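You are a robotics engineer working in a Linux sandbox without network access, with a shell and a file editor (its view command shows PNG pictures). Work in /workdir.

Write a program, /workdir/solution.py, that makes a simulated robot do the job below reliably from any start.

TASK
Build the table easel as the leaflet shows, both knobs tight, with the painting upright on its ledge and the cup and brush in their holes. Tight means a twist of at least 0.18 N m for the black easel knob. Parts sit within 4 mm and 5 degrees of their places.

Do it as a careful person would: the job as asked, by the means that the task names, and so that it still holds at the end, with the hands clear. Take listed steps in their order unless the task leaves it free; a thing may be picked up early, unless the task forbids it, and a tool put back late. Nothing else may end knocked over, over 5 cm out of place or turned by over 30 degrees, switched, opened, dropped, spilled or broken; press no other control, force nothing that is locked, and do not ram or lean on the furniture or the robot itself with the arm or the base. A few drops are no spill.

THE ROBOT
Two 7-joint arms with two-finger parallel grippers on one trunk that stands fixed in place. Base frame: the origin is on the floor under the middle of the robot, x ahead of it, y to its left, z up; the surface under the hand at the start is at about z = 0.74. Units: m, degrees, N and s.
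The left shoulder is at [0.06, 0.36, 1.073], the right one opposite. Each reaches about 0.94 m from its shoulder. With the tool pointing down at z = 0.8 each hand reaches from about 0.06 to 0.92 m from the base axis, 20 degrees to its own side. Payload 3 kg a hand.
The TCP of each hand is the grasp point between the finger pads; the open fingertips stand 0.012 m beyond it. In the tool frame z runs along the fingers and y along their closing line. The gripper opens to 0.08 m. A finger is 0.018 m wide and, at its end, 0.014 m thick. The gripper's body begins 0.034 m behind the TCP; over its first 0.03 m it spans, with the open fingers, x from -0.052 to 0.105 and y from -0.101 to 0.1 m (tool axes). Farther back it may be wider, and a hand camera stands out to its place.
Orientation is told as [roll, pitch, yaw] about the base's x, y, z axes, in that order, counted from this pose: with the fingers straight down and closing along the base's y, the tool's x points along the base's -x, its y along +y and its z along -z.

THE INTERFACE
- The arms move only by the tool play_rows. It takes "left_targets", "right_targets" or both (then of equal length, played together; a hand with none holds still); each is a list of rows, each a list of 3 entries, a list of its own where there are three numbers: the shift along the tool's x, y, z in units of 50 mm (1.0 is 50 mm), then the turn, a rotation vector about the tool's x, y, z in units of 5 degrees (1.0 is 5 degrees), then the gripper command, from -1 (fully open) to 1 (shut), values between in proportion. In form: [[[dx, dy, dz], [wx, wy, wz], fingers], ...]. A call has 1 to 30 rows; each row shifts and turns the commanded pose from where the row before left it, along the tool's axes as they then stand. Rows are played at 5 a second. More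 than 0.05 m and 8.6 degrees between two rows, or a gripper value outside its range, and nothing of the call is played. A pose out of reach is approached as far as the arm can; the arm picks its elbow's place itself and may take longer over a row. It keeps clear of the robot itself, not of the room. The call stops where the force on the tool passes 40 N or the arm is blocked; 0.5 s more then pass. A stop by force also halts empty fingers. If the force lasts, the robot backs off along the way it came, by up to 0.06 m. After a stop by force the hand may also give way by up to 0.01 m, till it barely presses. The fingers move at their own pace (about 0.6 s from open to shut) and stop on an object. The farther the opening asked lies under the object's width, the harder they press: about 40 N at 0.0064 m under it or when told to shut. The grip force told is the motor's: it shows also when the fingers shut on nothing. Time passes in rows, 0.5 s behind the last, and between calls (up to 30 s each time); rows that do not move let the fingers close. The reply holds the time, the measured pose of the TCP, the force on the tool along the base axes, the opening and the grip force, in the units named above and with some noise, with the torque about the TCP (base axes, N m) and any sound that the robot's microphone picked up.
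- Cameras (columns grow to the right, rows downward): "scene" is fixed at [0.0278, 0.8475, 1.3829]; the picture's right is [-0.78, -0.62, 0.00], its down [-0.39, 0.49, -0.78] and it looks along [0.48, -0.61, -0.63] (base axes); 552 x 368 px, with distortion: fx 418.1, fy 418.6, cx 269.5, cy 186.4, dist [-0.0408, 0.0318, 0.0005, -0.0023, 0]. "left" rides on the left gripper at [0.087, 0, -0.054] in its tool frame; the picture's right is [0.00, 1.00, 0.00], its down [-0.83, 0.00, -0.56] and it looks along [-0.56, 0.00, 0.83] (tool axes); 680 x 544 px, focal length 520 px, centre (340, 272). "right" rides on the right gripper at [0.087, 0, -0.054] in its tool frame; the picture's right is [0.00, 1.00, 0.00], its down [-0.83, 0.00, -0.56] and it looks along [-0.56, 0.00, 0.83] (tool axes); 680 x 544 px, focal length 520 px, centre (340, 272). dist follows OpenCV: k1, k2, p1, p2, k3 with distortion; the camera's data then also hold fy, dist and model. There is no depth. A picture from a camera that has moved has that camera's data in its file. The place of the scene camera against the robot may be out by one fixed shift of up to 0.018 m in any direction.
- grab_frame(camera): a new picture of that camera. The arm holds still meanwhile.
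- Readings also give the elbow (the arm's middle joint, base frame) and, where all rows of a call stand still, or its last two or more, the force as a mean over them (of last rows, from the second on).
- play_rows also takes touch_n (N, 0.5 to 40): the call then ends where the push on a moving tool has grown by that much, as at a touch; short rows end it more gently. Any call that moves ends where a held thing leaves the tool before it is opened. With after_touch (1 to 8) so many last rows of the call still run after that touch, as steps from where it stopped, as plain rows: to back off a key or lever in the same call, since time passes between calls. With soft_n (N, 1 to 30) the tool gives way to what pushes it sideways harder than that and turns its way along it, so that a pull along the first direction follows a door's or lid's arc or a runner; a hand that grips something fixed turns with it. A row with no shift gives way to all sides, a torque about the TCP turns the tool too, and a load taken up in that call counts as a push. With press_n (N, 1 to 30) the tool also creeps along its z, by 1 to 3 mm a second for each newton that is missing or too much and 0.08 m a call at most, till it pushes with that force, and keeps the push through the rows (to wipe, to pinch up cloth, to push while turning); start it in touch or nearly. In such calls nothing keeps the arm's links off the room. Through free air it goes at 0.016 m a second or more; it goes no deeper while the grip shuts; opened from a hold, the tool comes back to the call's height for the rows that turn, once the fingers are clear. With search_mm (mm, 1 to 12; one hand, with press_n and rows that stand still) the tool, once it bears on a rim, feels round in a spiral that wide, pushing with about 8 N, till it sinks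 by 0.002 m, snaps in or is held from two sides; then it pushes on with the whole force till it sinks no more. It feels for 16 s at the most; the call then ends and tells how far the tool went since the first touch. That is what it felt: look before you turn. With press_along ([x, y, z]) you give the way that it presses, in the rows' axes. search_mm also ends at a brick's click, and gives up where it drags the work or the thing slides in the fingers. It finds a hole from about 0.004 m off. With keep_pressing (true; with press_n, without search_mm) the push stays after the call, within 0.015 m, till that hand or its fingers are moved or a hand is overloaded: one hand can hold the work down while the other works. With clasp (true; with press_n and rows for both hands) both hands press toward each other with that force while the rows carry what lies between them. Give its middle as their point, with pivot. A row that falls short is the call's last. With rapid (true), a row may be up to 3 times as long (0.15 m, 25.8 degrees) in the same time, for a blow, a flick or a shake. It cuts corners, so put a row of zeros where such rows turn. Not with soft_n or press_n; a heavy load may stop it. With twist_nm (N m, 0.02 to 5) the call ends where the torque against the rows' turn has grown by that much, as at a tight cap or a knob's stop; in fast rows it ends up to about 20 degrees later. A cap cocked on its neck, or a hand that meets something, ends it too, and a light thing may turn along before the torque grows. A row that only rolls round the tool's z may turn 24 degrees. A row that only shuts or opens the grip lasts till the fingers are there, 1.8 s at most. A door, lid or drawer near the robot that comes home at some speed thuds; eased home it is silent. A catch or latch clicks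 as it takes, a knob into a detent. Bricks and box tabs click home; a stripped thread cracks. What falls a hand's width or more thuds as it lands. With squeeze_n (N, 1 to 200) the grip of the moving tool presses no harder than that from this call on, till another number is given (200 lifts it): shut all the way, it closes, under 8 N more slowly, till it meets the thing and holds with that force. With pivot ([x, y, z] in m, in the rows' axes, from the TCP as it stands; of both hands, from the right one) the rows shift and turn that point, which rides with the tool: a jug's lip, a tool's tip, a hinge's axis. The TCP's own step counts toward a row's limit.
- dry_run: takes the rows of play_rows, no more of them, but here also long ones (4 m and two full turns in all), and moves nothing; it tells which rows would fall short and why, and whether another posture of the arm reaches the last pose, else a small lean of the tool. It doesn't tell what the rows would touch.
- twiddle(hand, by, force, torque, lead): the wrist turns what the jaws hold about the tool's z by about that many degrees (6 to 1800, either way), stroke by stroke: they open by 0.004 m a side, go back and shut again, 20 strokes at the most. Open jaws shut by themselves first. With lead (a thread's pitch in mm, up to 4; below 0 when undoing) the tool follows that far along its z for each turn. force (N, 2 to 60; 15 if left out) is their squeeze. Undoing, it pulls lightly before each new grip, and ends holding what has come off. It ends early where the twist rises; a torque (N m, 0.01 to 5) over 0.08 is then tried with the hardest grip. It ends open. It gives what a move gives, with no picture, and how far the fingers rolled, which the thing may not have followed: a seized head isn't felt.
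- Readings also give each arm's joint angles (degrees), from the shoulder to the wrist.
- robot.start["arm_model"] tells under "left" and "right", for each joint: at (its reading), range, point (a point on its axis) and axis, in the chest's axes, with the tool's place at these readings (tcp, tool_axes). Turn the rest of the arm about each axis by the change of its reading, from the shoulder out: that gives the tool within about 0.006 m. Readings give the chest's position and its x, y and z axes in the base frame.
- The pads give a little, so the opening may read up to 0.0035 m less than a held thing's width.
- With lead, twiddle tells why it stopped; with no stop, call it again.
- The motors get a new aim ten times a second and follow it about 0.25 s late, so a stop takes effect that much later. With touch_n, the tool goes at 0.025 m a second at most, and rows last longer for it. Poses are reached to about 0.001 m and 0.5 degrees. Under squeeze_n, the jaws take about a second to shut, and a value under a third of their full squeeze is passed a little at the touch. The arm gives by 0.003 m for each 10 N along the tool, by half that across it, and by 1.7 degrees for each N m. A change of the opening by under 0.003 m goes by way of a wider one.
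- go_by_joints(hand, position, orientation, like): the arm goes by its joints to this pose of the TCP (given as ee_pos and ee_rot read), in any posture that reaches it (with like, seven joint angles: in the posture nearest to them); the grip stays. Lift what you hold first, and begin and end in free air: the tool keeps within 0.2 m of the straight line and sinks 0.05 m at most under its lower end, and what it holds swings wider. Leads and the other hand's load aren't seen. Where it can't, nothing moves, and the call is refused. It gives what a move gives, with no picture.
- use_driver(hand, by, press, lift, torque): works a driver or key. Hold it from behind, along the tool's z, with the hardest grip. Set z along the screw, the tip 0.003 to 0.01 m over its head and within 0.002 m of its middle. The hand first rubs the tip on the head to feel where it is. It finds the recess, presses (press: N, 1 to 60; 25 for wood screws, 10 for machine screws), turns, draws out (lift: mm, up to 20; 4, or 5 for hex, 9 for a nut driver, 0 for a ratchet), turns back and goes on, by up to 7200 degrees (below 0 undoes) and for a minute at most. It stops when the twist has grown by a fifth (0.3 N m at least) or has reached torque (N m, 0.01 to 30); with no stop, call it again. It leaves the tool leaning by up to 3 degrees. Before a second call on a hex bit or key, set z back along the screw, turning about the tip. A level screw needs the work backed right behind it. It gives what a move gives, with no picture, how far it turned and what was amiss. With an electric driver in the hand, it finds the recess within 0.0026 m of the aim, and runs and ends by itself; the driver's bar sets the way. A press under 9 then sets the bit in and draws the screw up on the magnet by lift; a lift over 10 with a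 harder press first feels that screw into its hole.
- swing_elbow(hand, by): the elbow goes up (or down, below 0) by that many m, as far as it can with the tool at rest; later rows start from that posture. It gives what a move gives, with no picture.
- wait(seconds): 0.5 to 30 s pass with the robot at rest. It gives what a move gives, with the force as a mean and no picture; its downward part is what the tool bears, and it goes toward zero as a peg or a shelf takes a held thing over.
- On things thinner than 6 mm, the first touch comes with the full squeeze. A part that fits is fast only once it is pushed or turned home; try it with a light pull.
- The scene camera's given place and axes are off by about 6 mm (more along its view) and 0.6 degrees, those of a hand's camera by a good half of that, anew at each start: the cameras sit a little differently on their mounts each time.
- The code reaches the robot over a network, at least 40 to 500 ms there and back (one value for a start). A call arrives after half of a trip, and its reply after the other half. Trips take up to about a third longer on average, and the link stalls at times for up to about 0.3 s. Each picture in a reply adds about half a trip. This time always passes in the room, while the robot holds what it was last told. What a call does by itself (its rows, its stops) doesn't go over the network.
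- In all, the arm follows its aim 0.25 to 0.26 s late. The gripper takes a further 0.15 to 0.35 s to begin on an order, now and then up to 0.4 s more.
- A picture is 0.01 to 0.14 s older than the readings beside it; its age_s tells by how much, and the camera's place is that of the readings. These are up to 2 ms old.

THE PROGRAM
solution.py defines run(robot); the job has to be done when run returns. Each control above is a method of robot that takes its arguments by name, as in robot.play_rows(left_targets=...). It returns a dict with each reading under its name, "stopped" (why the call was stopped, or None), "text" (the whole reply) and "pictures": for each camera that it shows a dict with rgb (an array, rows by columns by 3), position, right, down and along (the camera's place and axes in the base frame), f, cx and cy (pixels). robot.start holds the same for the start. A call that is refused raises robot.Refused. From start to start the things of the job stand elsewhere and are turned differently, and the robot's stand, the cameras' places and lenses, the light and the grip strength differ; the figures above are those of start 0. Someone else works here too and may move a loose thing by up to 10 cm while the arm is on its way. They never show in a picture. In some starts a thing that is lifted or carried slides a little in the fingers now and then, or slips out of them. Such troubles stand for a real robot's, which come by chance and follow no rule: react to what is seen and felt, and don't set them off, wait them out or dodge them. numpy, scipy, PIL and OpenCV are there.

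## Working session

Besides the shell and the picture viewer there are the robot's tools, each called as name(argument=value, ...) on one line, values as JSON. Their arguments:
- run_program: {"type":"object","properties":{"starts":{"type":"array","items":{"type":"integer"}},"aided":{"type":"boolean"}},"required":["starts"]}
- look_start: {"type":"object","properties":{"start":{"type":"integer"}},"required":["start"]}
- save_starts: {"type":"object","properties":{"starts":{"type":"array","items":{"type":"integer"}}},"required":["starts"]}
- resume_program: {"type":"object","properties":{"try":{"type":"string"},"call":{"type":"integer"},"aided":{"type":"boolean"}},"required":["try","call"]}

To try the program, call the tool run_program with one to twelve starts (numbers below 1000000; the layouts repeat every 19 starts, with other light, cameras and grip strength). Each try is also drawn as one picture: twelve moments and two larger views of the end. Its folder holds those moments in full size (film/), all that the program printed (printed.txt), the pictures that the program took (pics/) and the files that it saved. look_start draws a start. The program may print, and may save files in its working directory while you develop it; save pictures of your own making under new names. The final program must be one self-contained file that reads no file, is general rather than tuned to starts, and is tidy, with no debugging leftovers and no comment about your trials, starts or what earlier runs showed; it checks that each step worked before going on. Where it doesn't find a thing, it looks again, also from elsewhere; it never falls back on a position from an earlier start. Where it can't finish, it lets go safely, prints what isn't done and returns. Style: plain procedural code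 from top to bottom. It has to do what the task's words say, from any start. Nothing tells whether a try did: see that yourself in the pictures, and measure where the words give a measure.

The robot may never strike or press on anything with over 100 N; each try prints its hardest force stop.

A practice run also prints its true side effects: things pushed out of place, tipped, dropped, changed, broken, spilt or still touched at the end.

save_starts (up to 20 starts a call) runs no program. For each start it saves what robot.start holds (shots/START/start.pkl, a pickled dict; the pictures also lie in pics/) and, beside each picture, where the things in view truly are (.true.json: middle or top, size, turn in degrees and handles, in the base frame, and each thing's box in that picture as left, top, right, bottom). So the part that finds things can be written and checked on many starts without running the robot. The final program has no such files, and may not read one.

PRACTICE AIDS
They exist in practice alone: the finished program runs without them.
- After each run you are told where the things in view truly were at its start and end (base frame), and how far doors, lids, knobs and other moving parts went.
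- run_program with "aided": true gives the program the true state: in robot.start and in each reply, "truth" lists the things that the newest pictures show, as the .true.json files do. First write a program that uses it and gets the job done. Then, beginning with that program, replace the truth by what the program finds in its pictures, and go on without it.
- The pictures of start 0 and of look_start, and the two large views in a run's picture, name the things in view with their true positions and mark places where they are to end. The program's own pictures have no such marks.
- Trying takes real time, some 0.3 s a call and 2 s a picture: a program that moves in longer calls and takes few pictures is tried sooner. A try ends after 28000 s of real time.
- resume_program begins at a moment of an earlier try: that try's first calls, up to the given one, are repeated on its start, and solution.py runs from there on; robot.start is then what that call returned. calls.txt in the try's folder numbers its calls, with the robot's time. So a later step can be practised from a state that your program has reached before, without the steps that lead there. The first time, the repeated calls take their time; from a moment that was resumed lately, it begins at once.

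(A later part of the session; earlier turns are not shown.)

```bash
cd /workdir; cat src/90_run.py src/40_motion.py
```

```text
# ---------------------------------------------------------------- the job

KIT = FIXTURES + ["ledge", "rail", "upright 1", "upright 2", "slat 1", "slat 2", "slat 3", "painting",
                  "brace 1", "brace 2", "peg 1", "peg 2", "brush", "cup", "knob 1", "knob 2"]


def calibrate(views):
    """Fits the cameras' mounts, and the base, to pictures of the base."""
    for _ in range(2):
        base = state["poses"]["base"]
        base = state["poses"]["base"] = frame((*base[:2, 3], state["table"]), turn(Z, yaw_of(base[:3, 0])))
        move, _, _ = fit([("base", base)], views, pivot_of("base", base), spread_of([3, 3, 0.01], [0.01, 0.01, 1]),
                         parts_now(["base"]), calibrate=True, search=False)
        state["poses"]["base"] = move @ base
    print("    mounts", *[p6(state["mount"][hand]) for hand in HANDS], p6(state["poses"]["base"]))  #DBG


def survey():
    for hand in HANDS:
        nudge(hand, Z * (1.2 - tool(hand)[2, 3]), 0.045)
    views = overview()
    state["top"] = table_top(views)
    for name in KIT:
        boxed = kind_of(name) in ("slat", "painting", "brace", "peg", "brush")
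        pose, value = search(name, views, apply(state["poses"]["small_tray"], SHAPES["small_tray"]["corners"]) if boxed else None)
        state["poses"][name] = frame((0.55, 0.1, state["table"])) if pose is None else pose
        print("   ", name, "%.2f" % value, p6(state["poses"][name])) if value < 0.5 else 0  #DBG
        if value < FOUND:
            state["missing"].add(name)
            if name in FIXTURES:
                find(name)
        if name == "base":
            calibrate(views)
    for view in views:
        del view["shares"]
    for hand in HANDS[::-1]:
        park(other(hand))
        spots = viewpoints(hand, apply(state["poses"]["base"], SHAPES["base"]["middle"]), (0.3,), (15, 45))
        seen = [view["tool"] for view in views if view["hand"] == hand]
        while spots and len(seen) < 8:
            _, spot = spots.pop(np.argmax([min(gap(spot, pose)[1] for pose in seen) - 25 * cost for cost, spot in spots]))
            if go(hand, spot):
                seen.append(spot)
                views.append(look(hand))
    calibrate(views)
    for name in KIT[1:]:
        kind = kind_of(name)
        state["poses"][name], _ = refined(kind, state["poses"][name], views, spread_of(2, [*RESTS[kind][0]["loose"], 1.5]), parts_now([name]))
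    print(*["%s %s" % (name, p6(pose)) for name, pose in state["poses"].items()], sep="\n", file=open("survey.txt", "w"))  #DBG


def take(names, planner):
    """Looks closely at the part that a planner chooses and picks it up; returns the hand, its next station and the spot to set it down."""
    _, name, hand, *_ = planner(names)
    park(other(hand))
    look_at(hand, name)
    cost, name, hand, grip, start, end, spot = planner([name])
    if not np.isfinite(cost):
        raise RuntimeError(f"no grip suits the {kind_of(name)}")
    print("  plan %.1f" % cost, name, hand, p6(grip["tool"]), "relay" if spot is not None else "", "drop %.0f" % (end[3] / MM))  #DBG
    park(other(hand))
    pick(hand, name, grip, start)
    return hand, end, spot


def clear_away(name):
    if np.isfinite(plan_aside([name])[0]):
        hand, station, spot = take([name], plan_aside)
        put_down(hand, spot, station)


def make_room():
    """Slides the base where things stand too close to work behind it, and lays aside the parts that the easel would shut in."""
    for _ in range(3):
        push = best_push()
        if push is None:
            break
        print("  push", push[0], push[2] / MM, push[3])  #DBG
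        for name in push[3]:
            clear_away(name)
        push_base(*push[:3])
    for name in ["ledge", "rail"] + small_things():
        if name not in state["missing"] and crowded(name):
            clear_away(name)


def fetch(goal):
    """Takes up a part for a place, in a grip that suits the place; returns the hand and its station there."""
    kind = kind_of(goal)
    for hand in list(state["held"]):
        station = end_stations(goal, [grip_now(hand)])[hand][0]
        if np.isfinite(station[0]):
            return hand, station
        set_aside(hand)
    for _ in range(4):
        names = [name for name in state["poses"] if kind_of(name) == kind and name not in PLACES and name not in state["missing"]]
        if not names:
            raise RuntimeError(f"no {kind} is to be found")
        hand, station, spot = take(names, lambda some: plan(some, goal))
        if spot is None:
            return hand, station
        put_down(hand, spot, station)
        checkpoint("relay " + goal)  #DBG
    raise RuntimeError(f"no grip takes the {kind} to its place")


def back_off():
    """After a mishap: opens the empty hands a little and takes both out of the way."""
    for hand in sorted(HANDS, key=lambda hand: hand in state["held"]):
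        if hand not in state["held"]:
            set_grip(hand, min(0.08, opening(hand) + 0.01))
        if not go(hand, parked(hand)):
            nudge(hand, 0.05 * Z, 0.004, touch_n=8)
            park(hand)


def take_step(goal):
    """Puts one part in its place, and starts over after a mishap; tells whether it is done."""
    for _ in range(5):
        try:
            for name in sorted(state["missing"]):
                if kind_of(name) in ("base", kind_of(goal)) or goal == "base":
                    find(name)
            if goal == "base":
                for hand in list(state["held"]):
                    set_aside(hand)
                make_room()
                checkpoint("done base")  #DBG
                return True
            if goal not in state["poses"]:
                hand, station = fetch(goal)
                (fit_knob if kind_of(goal) == "knob" else fit_part)(hand, goal, station)
                state["worker"] = hand
            check_seat(state["worker"], goal)
            checkpoint("done " + goal)  #DBG
            return True
        except (RuntimeError, state["robot"].Refused) as trouble:
            print(f"{goal}: {trouble}")
            checkpoint("trouble")  #DBG
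            DBG["troubles"] = DBG.get("troubles", []) + [str(trouble)]  #DBG
            if DBG["troubles"][-3:] == [str(trouble)] * 3 or "no grip" in str(trouble) or "to be found" in str(trouble): return False  #DBG
            if "not go in" not in str(trouble) and "not catch" not in str(trouble):
                back_off()
    return False


def run(robot):
    start_up(robot)
    steps = ["base", *PLACES]
    try:
        survey()
        checkpoint("survey")  #DBG
        steps[1:3] = sorted(steps[1:3], key=lambda goal: -(state["poses"]["base"] @ PLACES[goal]["pose"])[:2, 3] @ (1, 0.5))
        while steps and take_step(steps[0]):
            steps.pop(0)
        for hand in list(state["held"]):
            set_aside(hand)
        back_off()
    except (RuntimeError, robot.Refused) as trouble:
        print("Stopped:", trouble)
    print("Not done: " + ", ".join(steps) if steps else "The easel is built.")

# ---------------------------------------------------------------- moving

def call(name, **arguments):
    """Gives the robot an order, and notices when a held part has left the fingers."""
    reply = getattr(state["robot"], name)(**arguments)
    state["read"].update(reply)
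    note_call(name, arguments, reply)  #DBG
    for hand, (part, _) in list(state["held"].items()):
        gone = hand + "_targets" in arguments and "left the tool" in (reply["stopped"] or "")
        if state["grip"][hand] == 1 and (gone or opening(hand) < 0.6 * state["bite"][hand]):
            state["aim"].update({moved: tool(moved) for moved in HANDS if reply.get("stopped") and moved + "_targets" in arguments})
            state["poses"][part] = load_pose(hand)
            state["missing"].add(part)
            del state["held"][hand]
            raise RuntimeError(f"the {kind_of(part)} slipped out of the fingers")
    return reply


def tool(hand):
    return tool_pose(state["read"], hand)


def load_pose(hand):
    return tool(hand) @ state["held"][hand][1]


def opening(hand):
    return state["read"][hand + "_grip_width"]


def joints(hand):
    return np.array(state["read"][hand + "_joint angles"], float)


def posed(position, spin=0.0, lean=(0, 0, 0)):
    """A tool pose: fingers down, spun about the vertical, then leaned by a rotation vector (degrees)."""
    return frame(position, turn(lean, 1) @ turn(Z, spin) @ DOWN)


def spin_and_lean(pose):
    lean = align(-Z, pose[:3, 2])
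    return yaw_of(lean.T @ -pose[:3, 0]), np.degrees(Rotation.from_matrix(lean).as_rotvec())


def line(hand, start, end, step=0.048, angle=8.2):
    """Poses from start (left out) to end; the tool spins the way round that the wrist allows."""
    (spin0, lean0), (spin1, lean1) = spin_and_lean(start), spin_and_lean(end)
    spin = wrist_roll(hand, end)[0] - wrist_roll(hand, start)[0]
    spin = wrap(spin1 - spin0) if abs(spin) > 340 else spin
    shift = end[:3, 3] - start[:3, 3]
    at = lambda t: posed(start[:3, 3] + t * shift, spin0 + t * spin, lean0 + t * (lean1 - lean0))
    rate = max(100 * gap(at(t), at(t + 0.01))[1] for t in (0, 0.5, 0.99))
    count = int(np.ceil(max(np.linalg.norm(shift) / step, rate / angle, 1e-6)))
    return [at(t) for t in np.arange(1, count + 1) / count]


def rows_to(hand, poses):
    rows = []
    for before, after in zip([state["aim"][hand]] + poses, poses):
        step = inverse(before) @ after
        rows.append([(step[:3, 3] / 0.05).tolist(), (np.degrees(turn_between(np.eye(4), step)) / 5).tolist(), state["grip"][hand]])
    return rows


def play(hand, poses, **options):
    """Plays a list of poses; returns why the arm stopped early, or None."""
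    for first in range(0, len(poses), 30):
        part = poses[first:first + 30]
        reply = call("play_rows", **{hand + "_targets": rows_to(hand, part)}, **options)
        if reply["stopped"]:
            state["aim"][hand] = aim_after_stop(hand, [state["aim"][hand]] + part, reply["stopped"])
            return reply["stopped"]
        if "out of reach" in reply["text"] and (gap(tool(hand), part[-1])[0] > 0.005 or gap(tool(hand), part[-1])[1] > 2):
            state["aim"][hand] = tool(hand)
            raise RuntimeError(f"the {hand} arm fell short")
        state["aim"][hand] = part[-1]
    return None


def aim_after_stop(hand, poses, reason):
    if "on the row's line" not in reason:
        return tool(hand)
    nearest = min(poses, key=lambda pose: gap(pose, tool(hand))[0])
    way = unit(poses[-1][:3, 3] - poses[0][:3, 3])
    return shifted(nearest, way * (way @ (tool(hand)[:3, 3] - nearest[:3, 3])))


def move(hand, end, step=0.048, angle=8.2, **options):
    return play(hand, line(hand, state["aim"][hand], end, step, angle), **options)


def routes(hand, end):
    """Clear ways to a pose, each a list of poses: up, across and down, with a step aside at either end if need be."""
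    start = state["aim"][hand]
    lowest, pinch = max(start[2, 3], end[2, 3]), min(0, room_along(hand, [start])[0] - MM)
    asides = [0.09 * turn(Z, angle)[0] + 0.01 * Z for angle in (90, -90, 0, 180, 45, -45, 135, -135)]
    narrow = []
    for first, last in [(0, 0)] + [pair for aside in asides for pair in ((aside, 0), (0, aside))]:
        feet, best = [shifted(start, first), shifted(end, last)], (0, None)
        for rise in (0, 0.03, 0.07, 0.12, 0.18, 0.25, 0.33):
            corners = [start, feet[0], *[shifted(foot, Z * max(0, lowest + rise - foot[2, 3])) for foot in feet], feet[1], end]
            legs = [(a, b) for a, b in zip(corners, corners[1:]) if max(gap(a, b)) > 1e-5] or [(start, end)]
            poses = np.array([pose for a, b in legs for pose in line(hand, a, b, 0.02, 8)])
            from_ends = np.min([np.linalg.norm(poses[:, :3, 3] - pose[:3, 3], axis=1) for pose in (start, end)], axis=0)
            room = room_along(hand, poses) - pinch * (from_ends < 0.05)
            room = (room + np.where(room > 0, 0.01 * np.clip(1 - from_ends / 0.15, 0, 1), 0)).min()
            if room > best[0]:
                best = room, [pose for a, b in legs for pose in line(hand, a, b)]
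            if room > 0.01:
                yield best[1]
                break
        else:
            if best[0] > 0:
                narrow.append(best)
    yield from (way for _, way in sorted(narrow, key=lambda option: -option[0]))


def in_reach(hand, poses):
    some = poses[::-len(poses) // 30][::-1]
    reply = state["robot"].dry_run(**{hand + "_targets": rows_to(hand, some)})
    note_dry(hand, reply)  #DBG
    return "fall short" not in reply["text"]


def go(hand, end, tries=3):
    """Goes to a pose by a clear way that the arm can follow; tells whether there was one."""
    distance, angle = gap(tool(hand), state["aim"][hand])
    if distance > 5 * MM or angle > 2:
        print("    RESYNC", hand, distance, angle)  #DBG
        state["aim"][hand] = tool(hand)
    for way in itertools.islice(routes(hand, end), tries):
        if in_reach(hand, way):
            stopped = play(hand, way)
            if stopped:
                raise RuntimeError(f"the {hand} hand was stopped on its way")
            return True
    return False


def travel(hand, end):
    """Goes to a pose, if need be by way of the hand's parking place and with the other hand out of the way."""
    if go(hand, end, 8):
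        return
    checkpoint("detour", hand=hand, end=end)  #DBG
    if other(hand) not in state["held"]:
        park(other(hand))
    if not go(hand, end, 4):
        park(hand)
        if not go(hand, end, 17):
            checkpoint("no way", hand=hand, end=end)  #DBG
            raise RuntimeError(f"there is no clear way for the {hand} hand")


def park(hand):
    """Takes a hand out of the other's way, and its arm back to the posture that the plans count on."""
    spot = parked(hand)
    if gap(spot, state["aim"][hand])[0] > 0.01 and not go(hand, spot, 17):
        checkpoint("no way", hand=hand, end=spot)  #DBG
        raise RuntimeError(f"there is no clear way back for the {hand} hand")
    easy = postures(hand, spot[None])[2][0]
    if np.abs(joints(hand) - easy).max() > 35:
        call("go_by_joints", hand=hand, position=spot[:3, 3].tolist(), orientation=[0.0, 0.0, 0.0], like=easy.tolist())
        state["aim"][hand] = spot


def settle(hand, goal, within, points=np.zeros((1, 3))):
    """Brings some points that ride with the tool to where a goal pose has them; a single move misses by a millimetre or two."""
    for _ in range(5):
        now, aim = tool(hand), state["aim"][hand]
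        misses, twist = apply(goal, points) - apply(now, points), turn_between(now, goal)
        miss, askew = misses.mean(0), np.linalg.norm(twist) > np.radians(0.8)
        if np.linalg.norm(misses, axis=1).max() < within and not askew:
            return
        gain = 1.0 if np.linalg.norm(miss) > 3 * MM or np.linalg.norm(twist) > np.radians(1.5) else 0.6
        twist *= askew or np.linalg.norm(misses - miss, axis=1).max() > 0.7 * within
        pivot = frame(apply(aim, points).mean(0))
        move(hand, pivot @ small_move(gain * np.r_[miss, twist]) @ inverse(pivot) @ aim, 0.006, 2)


def feel(hand, by, force, step=0.7 * MM):
    """Moves slowly until the push has grown by force; tells whether it has."""
    return nudge(hand, by, step, touch_n=force) is not None


def nudge(hand, by, step=0.02, **options):
    return move(hand, shifted(state["aim"][hand], by), step, **options)


def set_grip(hand, width, then=()):
    state["grip"][hand] = float(np.clip(1 - width / 0.04, -1, 1))
    return play(hand, [state["aim"][hand], *then])


def look(hand):
    picture = call("grab_frame", camera=hand)["pictures"][hand]
    view = blank_view(hand, given_pose(picture) @ inverse(state["bracket"][hand]), opening(hand), arm_bodies(other(hand)))
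    view["rgb"] = np.asarray(picture["rgb"], np.uint8)
    view["tone"] = (TONE_STEPS * cv2.GaussianBlur(np.sqrt(view["rgb"] + np.float32(10)), (0, 0), 0.7)).astype(np.uint16)
    keep_view(view)  #DBG
    return view


def eye_pose(hand, target, distance, heading, tilt, roll=0.0):
    """The tool pose whose camera looks at a point, tilted from straight down toward a heading and rolled about its view."""
    bracket = state["bracket"][hand]
    rotation = turn(Z, heading) @ turn(Y, np.degrees(np.arccos(bracket[2, 2])) - tilt) @ DOWN @ turn(bracket[:3, 2], roll)
    return frame(target - rotation @ (bracket[:3, 3] + distance * bracket[:3, 2]), rotation)


def start_up(robot):
    state.update(robot=robot, read=dict(robot.start), mount={hand: np.eye(4) for hand in HANDS}, grip={hand: -1.0 for hand in HANDS})
    state.update(poses={}, held={}, bite={}, missing=set(), table=0.74, lens=robot.start["pictures"])
    state["aim"] = {hand: tool(hand) for hand in HANDS}
    state["bracket"] = {hand: inverse(tool(hand)) @ given_pose(robot.start["pictures"][hand]) for hand in HANDS}

    chest = frame(robot.start["chest position"], np.array(robot.start["chest axes"]).T)
    state["arm"] = {}
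    for hand in HANDS:
        model = robot.start["arm_model"][hand]
        axes = Rotation.from_matrix(np.array(model["tool_axes"]).T).as_matrix()
        state["arm"][hand] = {"at": np.array(model["at"]), "range": np.array(model["range"]), "point": apply(chest, model["point"]),
                              "axis": unit(np.array(model["axis"]) @ chest[:3, :3].T), "tool": chest @ frame(model["tcp"], axes)}
```

```bash
cd /workdir; cat src/70_see.py src/35_room.py
```

```text
# ---------------------------------------------------------------- measuring close up

SURVEY = {"left": [(0.42, 0.20), (0.70, 0.22), (0.68, 0.55), (0.42, 0.58)], "right": [(0.42, -0.05), (0.70, -0.05), (0.70, -0.36), (0.42, -0.38)]}
FIXTURES = ["base", "small_tray", "long_tray", "leaflet"]
FOUND = 0.4


def easel_names():
    return [name for name in state["poses"] if name == "base" or name in PLACES]


def parts_named(names):
    return [(kind_of(name), state["poses"][name]) for name in names]


def information(view, parts, others, pivot):
    """How sharply a view would tell the six small moves of some parts about a pivot."""
    points, tangents = visible_edges(view, parts, others)
    _, _, gain, weight = edge_courses(view, points, tangents)
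    rates = twist_rates(points, gain, pivot)
    return rates.T @ (rates * weight[:, None]) * min(1.0, 100 / max(weight.sum(), 1)) ** 0.5 / 4


def viewpoints(hand, target, ranges, tilts):
    """Clear tool poses from which a hand's camera looks at a point, as (cost, pose), one for each place of the camera."""
    places = list(itertools.product(ranges, range(0, 360, 24), tilts))
    poses = np.array([eye_pose(hand, target, *place, roll) for place in places for roll in (0, 50, -50, 110, -110, 180)])
    fixed, skin = bodies_of(parts_now()), np.vstack([PALM_SKIN[::4], finger_points(opening(hand))[::5]])
    room = np.min([distances(fixed, carried(poses, skin), 0.04).min(1) - 0.01, arm_room(hand, poses, fixed, spine_now(other(hand)), 0.03),
                   distances(arm_bodies(other(hand)), carried(poses, skin), 0.08, False).min(1) - 0.05], axis=0)
    cost = np.where(room > 0.012, tilt_cost(poses) + 30 * (0.03 - room), np.inf).reshape(len(places), -1)
    return [(row.min(), poses[6 * k + row.argmin()]) for k, row in enumerate(cost) if np.isfinite(row.min())]


def survey_point(hand, spots, told_by, known, rates, enough, most):
    """Takes pictures from the most telling of the spots, until the doubt about what rates measure is small enough."""
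    mate = arm_bodies(other(hand))
    spots = [(cost, spot, told_by(blank_view(hand, spot, opening(hand), mate))) for cost, spot in spots]
    doubt = lambda told: np.sqrt(np.einsum("ij,jk,ik->i", rates, np.linalg.inv(told), rates).max())
    views, fewest = [], max(0, len(spots) - 12)
    while len(spots) > fewest and len(views) < most and (not views or doubt(known) > enough):
        effort = [1 + 0.12 * cost + 0.4 * gap(spot, tool(hand))[0] + gap(spot, tool(hand))[1] / 800 for cost, spot, _ in spots]
        volume = [np.linalg.det(known + told) ** -0.1 * doubt(known + told) ** 0.5 for _, _, told in spots]
        _, spot, told = spots.pop(np.argmin(np.multiply(effort, volume)))
        if go(hand, spot):
            views.append(look(hand))
            known = known + told
            print("    view", views[-1]["id"], len(spots), "doubt %.2f" % (doubt(known) / MM))  #DBG
    if not views:
        raise RuntimeError(f"the {hand} hand finds no place to look from")
    return views


def corner_rates(corners, pivot, way):
    """How points move across a way with the six small moves about a pivot; along the way counts for less."""
    return np.vstack([twist_rates(corners, np.tile(axis * (1 - 0.6 * abs(axis @ way)), (len(corners), 1)), pivot) for axis in align(Z, -way).T])


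def look_at(hand, name):
    """Takes close pictures of a lying part and refines its pose; tells how well it matched."""
    kind, pose = kind_of(name), state["poses"][name]
    pivot, others, spread = pivot_of(kind, pose), parts_now([name]), spread_of([3, 3, 2], 3)
    size = np.ptp(SHAPES[kind]["corners"], axis=0).max()
    spots = viewpoints(hand, pivot[:3, 3], (0.2 + 0.4 * size, 0.38), (20, 40))
    views = survey_point(hand, spots, lambda view: information(view, [(kind, pose)], others, pivot), np.diag(spread ** -2),
                         corner_rates(apply(pose, SHAPES[kind]["corners"]), pivot, -Z), 0.0, 2)
    state["poses"][name], quality = refined(kind, pose, views, spread, others)
    print("    look_at", name, "%.2f" % quality, p6(inverse(pivot) @ state["poses"][name] @ inverse(pose) @ pivot))  #DBG
    note_fit(views)  #DBG
    expect(name, quality > 0.55)


def expect(name, seen):
    if not seen:
        state["missing"].add(name)
        raise RuntimeError(f"the {kind_of(name)} is not where it was")


def overview():
    """Pictures of the whole table from above."""
    views = []
    for hand, side in zip(HANDS, (1, -1)):
        park(other(hand))
        for x, y in SURVEY[hand]:
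            if go(hand, eye_pose(hand, np.array([x, y, state["table"]]), 0.58, yaw_of((x - 0.06, y - side * 0.36)) - side * 160, 0)):
                views.append(look(hand))
    return views


def views_round(point):
    """Pictures of a spot on the table from three sides."""
    hand = "left" if point[1] > 0.1 else "right"
    hand = other(hand) if hand in state["held"] else hand
    park(other(hand))
    spots, views = viewpoints(hand, np.array([*point[:2], state["table"]]), (0.45,), (22,)), []
    while spots and len(views) < 3:
        eyes = [(spot @ state["bracket"][hand])[:3, 3] for _, spot in spots]
        apart = [min([0.25] + [np.linalg.norm(eye - view["given"][:3, 3]) for view in views]) for eye in eyes]
        _, spot = spots.pop(np.argmax(np.array(apart) - [0.03 * cost for cost, _ in spots]))
        if go(hand, spot):
            views.append(look(hand))
    return views


def find(name):
    """Looks for a thing that has fallen or been moved: round its last place, then all over the table."""
    last = state["poses"][name]
    for wide in (False, True):
        views = overview() if wide else views_round(apply(last, SHAPES[kind_of(name)]["middle"]))
        pose, value = search(name, views, fallen=True) if views else (None, 0)
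        print("    find", name, "%.2f" % value, None if pose is None else p6(pose), tz(kind_of(name)))  #DBG
        if value > FOUND:
            for part in easel_names() if name == "base" else [name]:
                state["poses"][part] = pose @ inverse(last) @ state["poses"][part]
            state["missing"].remove(name)
            note_fit(views)  #DBG
            return
    if name in FIXTURES:
        raise RuntimeError(f"the {kind_of(name)} is not to be found")


def lead_points(goal):
    """The corners of a part that go in first, in its own frame."""
    corners = SHAPES[kind_of(goal)]["corners"]
    ahead = corners @ PLACES[goal]["pose"][:3, :3].T @ PLACES[goal]["way"]
    return corners[ahead > ahead.max() - 3 * MM]


def easel_views(hand, name, goal, pose, enough):
    """Pictures that show a part against the easel; each camera's place is set right by the easel."""
    part, easel, rest = [(kind_of(name), pose)], parts_named(set(easel_names()) - {name}), parts_now(easel_names() + [name])
    lead, way = apply(pose, lead_points(goal)), state["poses"]["base"][:3, :3] @ PLACES[goal]["way"]
    pivot = frame(lead.mean(0))

    def told_by(view):
        of_part = information(view, part, easel + rest, pivot)
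        of_easel = information(view, easel, part + rest, pivot) + np.diag(spread_of(1.5, 0.4) ** -2)
        return of_part - of_part @ np.linalg.solve(of_part + of_easel, of_part)

    spots = viewpoints(hand, pivot[:3, 3], (0.24, 0.32, 0.43), (30, 48, 62, 74))
    views = survey_point(hand, spots, told_by, np.diag(spread_of(3, 2) ** -2), corner_rates(lead, pivot, way), enough, 3)
    anchor(views, pivot, name)
    return views


def anchor(views, pivot, name):
    """Follows the easel if it has been shifted, then sets each view's camera right by it."""
    names = [known for known in easel_names() if known != name]
    rest, middle = parts_now(names), frame(apply(state["poses"]["base"], SHAPES["base"]["middle"]))
    move, quality, _ = fit(parts_named(names), views, middle, spread_of([3, 3, 0.01], [0.01, 0.01, 1.5]), rest)
    print("    easel %.2f" % quality) if quality < 0.55 else 0  #DBG
    expect("base", quality > 0.4)
    state["poses"].update({known: move @ state["poses"][known] for known in names})
    for view in views:
        slip, share, _ = fit(parts_named(names), [view], pivot, spread_of(1.5, 0.4), rest)
        view["given"] = inverse(slip) @ view["given"]
        print("    anchor", view["id"], "%.2f %.2f" % (quality, share), p6(inverse(middle) @ move @ middle)[[0, 1, 5]], p6(inverse(pivot) @ slip @ pivot))  #DBG


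def refit(name, views, spread):
    """Refines the pose of a part of the easel; tells how well it matched."""
    pose = state["poses"][name]
    move, quality, _ = fit([(kind_of(name), pose)], views, pose, spread, parts_now([name]))
    state["poses"][name] = move @ pose
    print("    refit", name, "%.2f" % quality, p6(inverse(state["poses"]["base"] @ PLACES[name]["pose"]) @ move @ pose))  #DBG
    return quality


def measure_load(hand, goal):
    """Measures with the other hand's camera how the part sits in this one, and how its guides stand."""
    name, grip = state["held"][hand]
    pose = tool(hand) @ grip
    views = easel_views(other(hand), name, goal, pose, 0.3 * MM)
    for guide in PLACES[goal]["on"]:
        refit(guide, views, spread_of([0.4, 0.4, 0.01], [0.6, 0.6, 1.5]))
    best = 0.0
    for tip, sink in itertools.product((0, 7, -7, 14, -14, 22, -22), (0, 8 * MM)):
        slide = shifted(tool(hand) @ frame(rotation=turn(Y, tip)), -sink * Z) @ inverse(tool(hand))
        move, quality, doubt = fit([(kind_of(name), slide @ pose)], views, tool(hand), spread_of([3, 1.5, 3], [1, 3, 1.5]), parts_now([name]))
        if quality > best:
            best, state["held"][hand] = quality, (name, inverse(tool(hand)) @ move @ slide @ pose)
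        print("    slide", tip, sink, "%.2f" % quality) if best <= 0.7 or tip or sink else 0  #DBG
        if best > 0.7:
            break
    move, quality = load_pose(hand) @ inverse(pose), best  #DBG
    print("    load", name, "%.2f" % quality, p6(inverse(tool(hand)) @ move @ tool(hand)), np.r_[doubt[:3] / MM, np.degrees(doubt[3:])])  #DBG
    note_fit(views)  #DBG


def measure_knob(hand, goal):
    """Finds the stud from two sides, and the knob above it, with the camera of the hand that holds the knob."""
    name, grip = state["held"][hand]
    views, guide = [look(hand)], PLACES[goal]["on"][0]
    about = frame(load_pose(hand)[:3, 3])
    turned = [about @ frame(rotation=turn(Z, angle)) @ inverse(about) @ state["aim"][hand] for angle in (80, -80)]
    travel(hand, min(turned, key=lambda pose: abs(wrist_roll(hand, pose)[1] - EASY_POSTURE[6])))
    views.append(look(hand))
    anchor(views, about, name)
    pose, others = state["poses"][guide], parts_now([guide])
    move, quality, _ = fit([("stud", pose)], views, pose, spread_of([0.01, 0.01, 0.3], [0.4, 0.4, 0.01]), others)
    state["poses"][guide] = move @ pose
    print("    stud", "%.2f" % quality, p6(inverse(state["poses"]["base"] @ PLACES[guide]["pose"]) @ move @ pose))  #DBG
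    move, quality, doubt = fit([("knob", load_pose(hand))], views[1:], tool(hand), spread_of([2, 1.5, 1.5], [0.5, 2, 0.01]), parts_now([name]))
    state["held"][hand] = name, inverse(tool(hand)) @ move @ load_pose(hand)
    print("    load", name, "%.2f" % quality, p6(inverse(tool(hand)) @ move @ tool(hand)), np.r_[doubt[:3] / MM, np.degrees(doubt[3:])])  #DBG
    note_fit(views)  #DBG


# ---------------------------------------------------------------- keeping clear

def kind_of(name):
    return name.split()[0]


def parts_now(without=()):
    """(kind, pose) of every known thing, also of those in a hand."""
    held = {name: tool(hand) @ grip for hand, (name, grip) in state["held"].items()}
    return [(kind_of(name), pose) for name, pose in {**state["poses"], **held}.items() if name not in without and name not in state["missing"]]


def bodies_of(parts):
    return [(pose, SHAPES[kind]["solids"]) for kind, pose in parts]


def hand_bodies(pose, width):
    return [(pose, PALM)] + [(pose @ finger, FINGER) for finger in finger_poses(width)]


def arm_bodies(hand):
    points = arm_chain(hand, joints(hand)[None])[0][0]
    links = [(frame(points[a], align(Z, unit(points[b] - points[a]))), LINK) for a, b in ((1, 3), (3, 4))]
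    return links + hand_bodies(tool(hand), opening(hand))


def spine_now(hand):
    return spine_points(arm_chain(hand, joints(hand)[None])[0], tool(hand)[None])[0]


def spine_parked(hand):
    return spine_points(postures(hand, parked(hand)[None])[0], parked(hand)[None])[0]


def other(hand):
    return HANDS[1 - HANDS.index(hand)]


def distances(bodies, points, limit, table=True):
    """How far each point is from the table and the (pose, pieces) bodies, up to limit."""
    flat = points.reshape(-1, 3)
    columns = np.ascontiguousarray(flat.T)
    nearest = np.minimum(columns[2] - state["table"] * table, limit)
    for pose, pieces in bodies:
        corners = apply(pose, np.vstack([piece["corners"] for piece in pieces]))
        low, high = corners.min(0) - limit, corners.max(0) + limit
        near = np.nonzero(columns[2] < high[2])[0]
        for axis in (1, 0, 2):
            values = columns[axis, near]
            near = near[(values > low[axis]) & (values < high[axis])]
        if len(near):
            local = apply(inverse(pose), flat[near]).T
            for piece in pieces:
                sides = piece["planes"][:, :3] @ local + piece["planes"][:, 3:]
                away = sides.max(0)
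                if len(sides) == 6:
                    away = np.minimum(away, 0) + np.sqrt((np.maximum(sides, 0) ** 2).sum(0))
                nearest[near] = np.minimum(nearest[near], away)
    return nearest.reshape(points.shape[:-1])


def carried(poses, points):
    return points @ poses[:, :3, :3].transpose(0, 2, 1) + poses[:, None, :3, 3]


def finger_points(width):
    return np.vstack([apply(finger, FINGER_SKIN) for finger in finger_poses(width)])


def finger_room(poses, width, bodies, limit=0.012):
    return distances(bodies, carried(poses, finger_points(width)), limit).min(1)


def palm_room(poses, bodies, limit=0.012):
    return distances(bodies, carried(poses, PALM_SKIN), limit + 4 * MM).min(1) - 4 * MM


def arm_room(hand, poses, bodies, mate, limit=0.012, reserve=28):
    """Spare room of the arm's links at each tool pose, from bodies and from the other arm's spine.

    It shrinks where a joint has less than its reserve (degrees) left.
    """
    points, spare, _ = postures(hand, poses)
    spine = spine_points(points, poses)
    room = distances(bodies, spine[:, 5:17], limit + LINK_RADIUS).min(1) - LINK_RADIUS
    apart = (np.linalg.norm(spine[:, 5:, None] - mate, axis=-1) - ARM_SPACING).min((1, 2))
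    return np.min([room, 0.014 * (spare / reserve - 1 / 7), apart / 3], axis=0)


def room_along(hand, poses, limit=0.012):
    """Spare room of the whole arm and its load at each pose of a path."""
    poses = np.array(poses)
    load = state["held"].get(hand)
    bodies = bodies_of(parts_now(load[:1] if load else ()))
    mate = arm_bodies(other(hand))
    room = np.min([finger_room(poses, opening(hand), bodies, limit), palm_room(poses, bodies, limit),
                   distances(mate, carried(poses, PALM_SKIN[::3]), limit + 0.02, False).min(1) - 0.02,
                   arm_room(hand, poses, bodies, spine_now(other(hand)), limit, 3)], axis=0)
    if load:
        skin = apply(load[1], SHAPES[kind_of(load[0])]["skin"])
        room = np.minimum(room, distances(bodies + mate, carried(poses, skin), limit).min(1))
    return room
```

```bash
cd /workdir; cat src/60_plan.py
```

```text
# ---------------------------------------------------------------- choosing how to hold a part

def grips(points, width, tilts, closing=Y, approach=-Z, cost=0.0):
    """Ways to hold a part: tool poses in its frame, tilted about the closing line, with the camera on either side."""
    found = []
    for point, tilt, side in itertools.product(points, tilts, (1, -1)):
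        along = turn(closing, tilt) @ approach
        axes = np.column_stack([np.cross(side * closing, along), side * closing, along])
        found.append({"tool": frame_mm(*point, axes), "width": width * MM, "cost": cost})
    return found


def both_ways(*tilts):
    return sorted({sign * tilt for tilt in tilts for sign in (1, -1)})


GRIPS = {
    "upright": [grip for closing, width in ((Y, 24), (X, 20)) for sign in (1, -1) for z, tilts in ((178, (35, 42, 50, 60)), (105, (90,)))
                for out in (0, 4, 8) for grip in grips([z * Z + sign * out * np.cross(closing, Z)], width, sign * np.array(tilts), closing, cost=out / 16)]
    + grips([(0, 0, 190)], 24, [0]) + grips([(0, 0, 190)], 20, [0], X),
    "brace": grips([(0, 14, 24), (0, 20, 19), (0, 26, 17)], 10, both_ways(0, 10, 20, 27, 34, 41, 48, 55, 62), X)
    + grips([(0, 33, 17)], 10, [-24, -29, -34], X, cost=0.2) + grips([(0, 40, 16.5)], 10, [-17, -21, -25], X, cost=0.6)
    + grips([(0, 46, 16)], 10, [-11, -15], X, cost=1.5),
    "peg": [grip for tilt, x, z in ((0, 8.7, -12), (10, 9.6, -14.2), (20, 10, -16.6), (28, 9.9, -18.7), (36, 9.5, -20.8), (45, 8.9, -23.1))
            for grip in grips([(x, 0, z)], 14, [tilt], approach=-X, cost=tilt / 60)],
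    "ledge": grips([(0, -43, 26.5)], 6, [0], cost=1.5) + grips([(x, -12.5, 18) for x in both_ways(0, 6, 12, 18)], 67, both_ways(0, 15, 25, 32)),
    "slat": grips([(x, 0, z) for x in both_ways(0, 5, 10, 15) for z in (33, 39)], 6, both_ways(0, 12, 20, 26, 32))
    + [grip for sign in (1, -1) for grip in grips([(sign * x, 0, 36) for x in (50, 57, 64, 71)], 6, sign * np.array([13, 20, 28, 36]), cost=1.0)],
    "rail": grips([(x, 0, 15) for x in both_ways(0, 20)], 28, both_ways(0, 15)) + grips([(0, 0, 18)], 28, [0], cost=1.0)
    + [grip for sign in (1, -1) for grip in grips([(sign * x, 0, 15.5) for x in (15, 40, 62)], 28, sign * np.array([15, 30, 45]), cost=0.6)],
    "knob": grips([(0, 0, 15)], 27, [0]) + grips([(0, 0, 18)], 27, [0], cost=0.7) + grips([(0, 0, 17)], 27, both_ways(15, 25, 35, 42, 50, 57), cost=1.0),
    "painting": grips([(0, 0, 152), (0, 0, 153.5)], 4, [0]) + grips([(0, 0, 154)], 4, both_ways(15), cost=0.3) + grips([(0, 0, 155)], 4, both_ways(28), cost=0.6),
    "brush": grips([(0, 0, 124)], 8, both_ways(0, 12)) + grips([(0, 0, 100)], 8, both_ways(45, 55), cost=0.5),
    "cup": grips([(0, 0, z) for z in (27, 32)], 40, both_ways(0, 10, 20, 30, 40)),
}
RELAY_COST = 2.0
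SPINS = {"slat": 2, "rail": 2, "peg": 48, "knob": 24, "brush": 24, "cup": 24}


def usable_grips(kind):
    """The grips at which the part itself leaves the palm free."""
    skin = SHAPES[kind]["skin"]
    return [grip for grip in GRIPS[kind] if min(depth_in(piece, apply(inverse(grip["tool"]), skin)).min() for piece in PALM) > 3 * MM]


def tilt_cost(poses):
    tilt = np.degrees(np.arccos(np.clip(-poses[..., 2, 2], -1, 1)))
    return np.where(tilt < 80, (tilt / 50) ** 2, np.inf)


def room_cost(room):
    return np.where(room > 0.5 * MM, 3 * (1 - np.minimum(room, 0.012) / 0.012) ** 2, np.inf)


def spins_of(kind, pose):
    """The poses that are the same for a symmetric part."""
    count = SPINS.get(kind, 1)
    return np.array([pose @ frame(rotation=turn(Z, 360 * k / count)) for k in range(count)])


def stations(kind, pose, choices, bodies, out, gapes, length=0.04, drop=0.0):
    """For each hand and grip, the cheapest way to hold a part that is at a pose and to leave along out.

    Gives rows of (cost, tool pose, opening, height above the pose at which the hand has to stop).
    """
    spins = spins_of(kind, pose)
    levels = np.r_[np.arange(0, drop + MM, 0.006), np.arange(drop + 0.02, length + 0.021, 0.03)]
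    stops = np.count_nonzero(levels < drop + MM)
    best = {hand: [(np.inf, None, 0, 0)] * len(choices) for hand in HANDS}
    owners, tools, costs = [], [], []
    for index, grip in enumerate(choices):
        poses = spins @ grip["tool"]
        poses = poses[np.isfinite(tilt_cost(poses))]
        if len(poses):
            path = np.repeat(poses[:, None], len(levels), 1)
            path[..., :3, 3] += levels[:, None] * out
            flat = path.reshape(-1, 4, 4)
            widths = [min(grip["width"] + gape, 0.08) for gape in gapes]
            palm = room_cost(palm_room(flat, bodies))
            cost = np.array([palm + room_cost(4 * finger_room(flat, width, bodies, 0.003)) + 0.4 * k for k, width in enumerate(widths)])
            cost = np.maximum.accumulate(cost.reshape(len(widths), len(poses), -1)[..., ::-1], axis=2)[..., ::-1][..., :stops]
            cost = cost + tilt_cost(poses)[:, None] + 60 * levels[:stops] + (levels[:stops] > 0)
            for k in np.nonzero(np.isfinite(cost.min((0, 2))))[0]:
                gape, stop = np.unravel_index(cost[:, k].argmin(), cost[:, k].shape)
                owners.append((index, poses[k], widths[gape], levels[stop]))
                tools.append([path[k, stop], *[shifted(path[k, -1], rise * Z) for rise in (0, 0.09)]])
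                costs.append(cost[gape, k, stop])
    for hand in HANDS if owners else ():
        total = costs + room_cost(arm_room(hand, np.vstack(tools), bodies, spine_parked(other(hand))).reshape(-1, 3).min(1))
        for cost, (index, *how) in zip(total, owners):
            if cost < best[hand][index][0]:
                best[hand][index] = (cost, *how)
    return best


def levelled(pose):
    """A part's attitude with its most nearly vertical axis set straight."""
    axis = pose[:3, np.abs(pose[2, :3]).argmax()]
    return align(axis * np.sign(axis[2]), Z) @ pose[:3, :3]


def set_level(name, pose):
    middle = SHAPES[kind_of(name)]["middle"]
    return frame(apply(pose, middle), levelled(pose)) @ frame(-middle)


def ground_heights(name, aside):
    """A map of the heights on which a part could rest; endless where it may not. Aside means well away from the base."""
    heights = np.where(state["top"] > 0, state["table"], np.inf)
    base = state["poses"]["base"]
    for kind, pose in parts_now([name]):
        for piece in SHAPES[kind]["solids"]:
            corners = apply(pose, piece["corners"])
            covered = outline_mask(to_cells(corners), heights.shape) > 0
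            heights[covered] = np.maximum(heights[covered], corners[:, 2].max() if kind == "base" or "tray" in kind else np.inf)
    for x, y, radius in HOLES:
        heights[outline_mask(to_cells(apply(base, np.column_stack([circle(radius, 12) + (x, y), np.zeros(12)]) * MM)), heights.shape) > 0] -= 0.01
    if aside:
        heights[outline_mask(to_cells(apply(base, box(-215, 215, -185, 185, 0, 1)["corners"])), heights.shape) > 0] = np.inf
    return heights


def resting_spots(name, attitude, aside=False):
    """Poses in which a part can be set down for a new grip: on the base, on a tray or on the table."""
    model = SHAPES[kind_of(name)]
    foot = frame(-attitude @ model["middle"] * (1, 1, 0) - (model["corners"] @ attitude[2]).min() * Z, attitude)
    axes = pivot_of(kind_of(name), foot)[:3, :3]
    skin = apply(foot, model["skin"]) @ axes
    sole = skin[skin[:, 2] < 0.5 * MM]
    half = np.maximum(np.abs(sole[:, :2]).max(0), 3 * MM)
    span = [np.linspace(-reach, reach, int(reach / 0.002) + 2) for reach in np.abs(skin[:, :2]).max(0) + 0.008]
    patch = np.array(list(itertools.product(*span, [0])))
    quarters = [(patch[:, :2] * signs > 0.4 * half).all(1) & (np.abs(patch[:, :2]) <= half + 2 * MM).all(1)
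                for signs in itertools.product((-1, 1), repeat=2)]
    grid = np.array([(x, y, 0) for x in np.arange(0.32, 0.78, 0.02) for y in np.arange(-0.35, 0.65, 0.02)])
    heights, bodies = ground_heights(name, aside), bodies_of(parts_now([name]))
    yaws = [0] if SPINS.get(kind_of(name), 1) > 2 and abs(attitude[2, 2]) > 0.9 else range(0, 360, 30)
    levels = []
    for yaw in yaws:
        cells = np.round(to_cells(grid[:, None] + patch @ (turn(Z, yaw) @ axes).T)).astype(int)
        under = heights[cells[..., 1], cells[..., 0]]
        touching = under >= under.max(1, keepdims=True) - 0.5 * MM
        steady = np.all([touching[:, quarter].any(1) for quarter in quarters], axis=0) if half[0] > 0.09 else touching.all(1)
        levels.append(np.where(steady, under.max(1), np.inf))
    levels = np.array(levels).T
    merit = distances(bodies, grid + (state["table"] + 0.13) * Z, 0.12) + 0.04 * np.isfinite(levels).mean(1)
    merit -= 0.2 * np.linalg.norm(grid[:, :2] - (0.45, state["poses"]["base"][1, 3] - 0.05), axis=1)
    chosen, spots = [], []
    for index in np.argsort(-merit):
        if len(spots) < 60 and np.isfinite(levels[index]).any() and all(np.linalg.norm(grid[index] - grid[k]) > 0.07 for k in chosen):
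            chosen.append(index)
            spots += [frame(grid[index] + level * Z, turn(Z, yaw)) @ foot for yaw, level in zip(yaws, levels[index]) if np.isfinite(level)]
    return spots


def end_stations(goal, choices, base=None, parts=None):
    """The stations at a part's place, as things stand or with the base at another pose among other parts."""
    if base is None:
        base, parts = state["poses"]["base"], parts_now([name for name, _ in state["held"].values()])
    place = PLACES[goal]
    return stations(kind_of(goal), base @ place["pose"], choices, bodies_of(parts), -base[:3, :3] @ place["way"], [0.012, 0.007],
                    place["entry"] + 0.02 * (kind_of(goal) == "ledge"), place["drop"])


def grip_now(hand):
    return {"tool": inverse(state["held"][hand][1]), "width": state["bite"][hand] + 0.5 * MM, "cost": 0.0}


def costs_of(found):
    return np.array([[row[0] for row in found[hand]] for hand in HANDS])


def relays(name, attitude, choices, starts, end_costs, breadth, aside=False):
    """Ways to set a part down in an attitude, for a new grip, as options of plan."""
    kind, bodies, extra = kind_of(name), bodies_of(parts_now([name])), np.array([grip["cost"] for grip in choices])
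    start_costs = costs_of(starts) + extra
    standing = tilt_cost(spins_of(kind, frame(rotation=attitude))[:, None] @ np.array([grip["tool"] for grip in choices])).min(0)
    picks = [[k for costs in both + standing for k in np.argsort(costs)[:breadth] if np.isfinite(costs[k])] for both in (start_costs, end_costs)]
    some, options = sorted(set(picks[0] + picks[1])), []
    for spot in resting_spots(name, attitude, aside) if picks[0] else []:
        middle = stations(kind, spot, [choices[k] for k in some], bodies, Z, [0.024])
        there = costs_of(middle)
        onward = min((there + end_costs[:, some]).min(), (there.min(0) + end_costs[:, some].min(0)).min() + 3 * RELAY_COST,
                     25 - 5 * attitude[2, 2] - np.isfinite(there).mean())
        total = start_costs[:, some] + there
        side, k = np.unravel_index(total.argmin(), total.shape)
        hand = HANDS[side]
        options.append((RELAY_COST + total.min() + onward, name, hand, choices[some[k]], starts[hand][some[k]], middle[hand][k], spot))
        if options[-1][0] < RELAY_COST + start_costs.min() + end_costs.min() + 1.5:
            break
    return options


def start_stations(name, choices, pose=None, parts=None):
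    pose, parts = state["poses"][name] if pose is None else pose, parts or parts_now([name])
    return stations(kind_of(name), pose, choices, bodies_of(parts), Z, [0.024, 0.012])


def plan_aside(names):
    """Like plan, for a part that is only to be laid out of the way."""
    name, choices = names[0], usable_grips(kind_of(names[0]))
    options = relays(name, levelled(state["poses"][name]), choices, start_stations(name, choices), np.zeros((2, len(choices))), 8, True)
    return min(options + [(np.inf, name, HANDS[0], None, None, None, None)], key=lambda option: option[0])


def plan(names, goal):
    """Chooses which of the parts to take, with which hand and grip, and whether to set it down on the way.

    Gives the cost, the part, the hand, the grip, the stations at both ends, and the spot to set it down or None.
    """
    kind, choices = kind_of(goal), usable_grips(kind_of(goal))
    ends = end_stations(goal, choices)
    end_costs = costs_of(ends) + [grip["cost"] if kind != "knob" or grip["tool"][2, 2] < -0.99 else np.inf for grip in choices]
    starts = {name: start_stations(name, choices) for name in names}
    DBG["ends"], DBG["starts"], DBG["choices"] = ends, starts, choices  #DBG
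    options = []
    for name in names:
        total = costs_of(starts[name]) + end_costs
        side, k = np.unravel_index(total.argmin(), total.shape)
        options.append((total.min(), name, HANDS[side], choices[k], starts[name][HANDS[side]][k], ends[HANDS[side]][k], None))
    if not any(np.isfinite(costs_of(found)).any() for found in starts.values()):
        starts = {name: start_stations(name, choices, set_level(name, state["poses"][name])) for name in names}
    name = min(names, key=lambda name: costs_of(starts[name]).min())
    attitudes = [levelled(state["poses"][name])] * 2 + [lying["rotation"] for lying in RESTS[kind][:1]] + FALLEN[kind]
    for round_number, attitude in enumerate(attitudes if kind not in ("brush", "painting") else []):
        fair = 8 if round_number else RELAY_COST + 0.5 + end_costs.min() + costs_of(starts[name]).min()
        if np.isfinite(end_costs).any() and min(option[0] for option in options) > fair:
            options += relays(name, attitude, choices, starts[name], end_costs, 20 if round_number else 5)
    return min(options, key=lambda option: option[0])



def small_things():
    return [name for name in state["poses"] if kind_of(name) in ("knob", "cup") and name not in state["missing"]]


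def built_before(kind, base):
    """The easel on a base, as it stands when the first part of a kind is due."""
    due = itertools.takewhile(lambda goal: kind_of(goal) != kind, PLACES)
    return [("base", base)] + [(kind_of(goal), base @ PLACES[goal]["pose"]) for goal in due]


def crowded(name):
    """Whether the growing easel would make a part much harder to reach than it is now."""
    kind = kind_of(name)
    choices, easel = usable_grips(kind), built_before(kind, state["poses"]["base"])
    left = [part for part in parts_now([name]) if part[0] not in dict(easel)]
    later = costs_of(start_stations(name, choices, parts=left + easel)).min()
    return later > 2.4 and later > costs_of(start_stations(name, choices)).min() + 1


def awkwardness(base):
    """How awkward the steps close to the table, the braces and the pegs, would be with the base at a pose."""
    parts, total = parts_now(["base"] + small_things()) + built_before("brace", base), 0.0
    for goal in list(PLACES)[2:6]:
        choices = usable_grips(kind_of(goal))
        cost = (costs_of(end_stations(goal, choices, base, parts)) + [grip["cost"] for grip in choices]).min()
        total += np.clip(cost - 2.5, 0, 10)
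        print("%.1f" % cost, end=" ") if DBG.get("verbose") else 0  #DBG
    return total


def pushes():
    """Straight pushes through the base's middle with both fingers on one edge.

    Gives the hand, its pose at the edge, the shift, and the small things that have to make way.
    """
    base, bodies = state["poses"]["base"], bodies_of(parts_now(["base"] + small_things()))
    skin, inland = apply(base, SHAPES["base"]["skin"]), cv2.erode(state["top"], np.ones((9, 9), np.uint8))
    near = np.minimum(distances(bodies, skin, 0.01, False) - MM, 0.007)
    for (side, half), skew in itertools.product(zip((0, 90, 180, 270), (0.118, 0.088) * 2), (0, 10, -10, 19, -19)):
        way, length = base[:3, :3] @ turn(Z, side + skew) @ X, 0.0
        while length < 0.084:
            cells = np.round(to_cells(apply(shifted(base, length * way), SHAPES["base"]["corners"] * 0.8))).astype(int)
            if (distances(bodies, skin + (length + 0.005) * way, 0.01, False) < near).any() or not inland[cells[:, 1], cells[:, 0]].all():
                break
            length += 0.005
        edge = base[:3, 3] - way * (half + 0.009) / np.cos(np.radians(skew)) + 0.026 * Z
        for reach in sorted({min(length, 0.03), min(length, 0.045), min(length, 0.065), length}) if length > 0.014 else ():
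            options = []
            for hand, spin in itertools.product(HANDS, (0, 180)):
                start = posed(edge, yaw_of(base[:3, 0]) + side + spin)
                poses = np.array([shifted(start, way * along + Z * rise) for along in (-0.008, reach / 2, reach) for rise in (0, 0.06)])
                room = np.min([finger_room(poses, 0.08, bodies) + 4 * MM, palm_room(poses, bodies), arm_room(hand, poses, bodies, spine_parked(other(hand)))])
                options.append((room, hand, start))
            room, hand, start = max(options, key=lambda option: option[0])
            swept = np.vstack([points + share * reach * way for points in (skin, apply(shifted(start, -0.008 * way), finger_points(0.08))) for share in (0, 0.5, 1)])
            if room > 6 * MM:
                yield hand, start, reach * way, [name for name in small_things() if distances(bodies_of(parts_named([name])), swept, 0.01, False).min() < 5 * MM]


def best_push():
    """The push that makes the most room round the base for the least effort, or None if none is needed."""
    base, tall = state["poses"]["base"], bodies_of(parts_now(["base"]))
    behind = apply(base, np.array([(x, 130, 130) for x in (-150, 150)]) * MM)
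    effort = lambda push: 20 * max(0, np.linalg.norm(push[2]) - 0.045) + 0.7 * len(push[3])
    least, best = awkwardness(base) - 1.2, None
    options = pushes() if least > 0 else []
    for push in sorted(options, key=lambda push: effort(push) - 30 * distances(tall, behind + push[2], 0.1).sum())[:25]:
        cost = effort(push) + (awkwardness(shifted(base, push[2])) if effort(push) < least else 0)
        if cost < least:
            least, best = cost - 0.3, push
    return best
```

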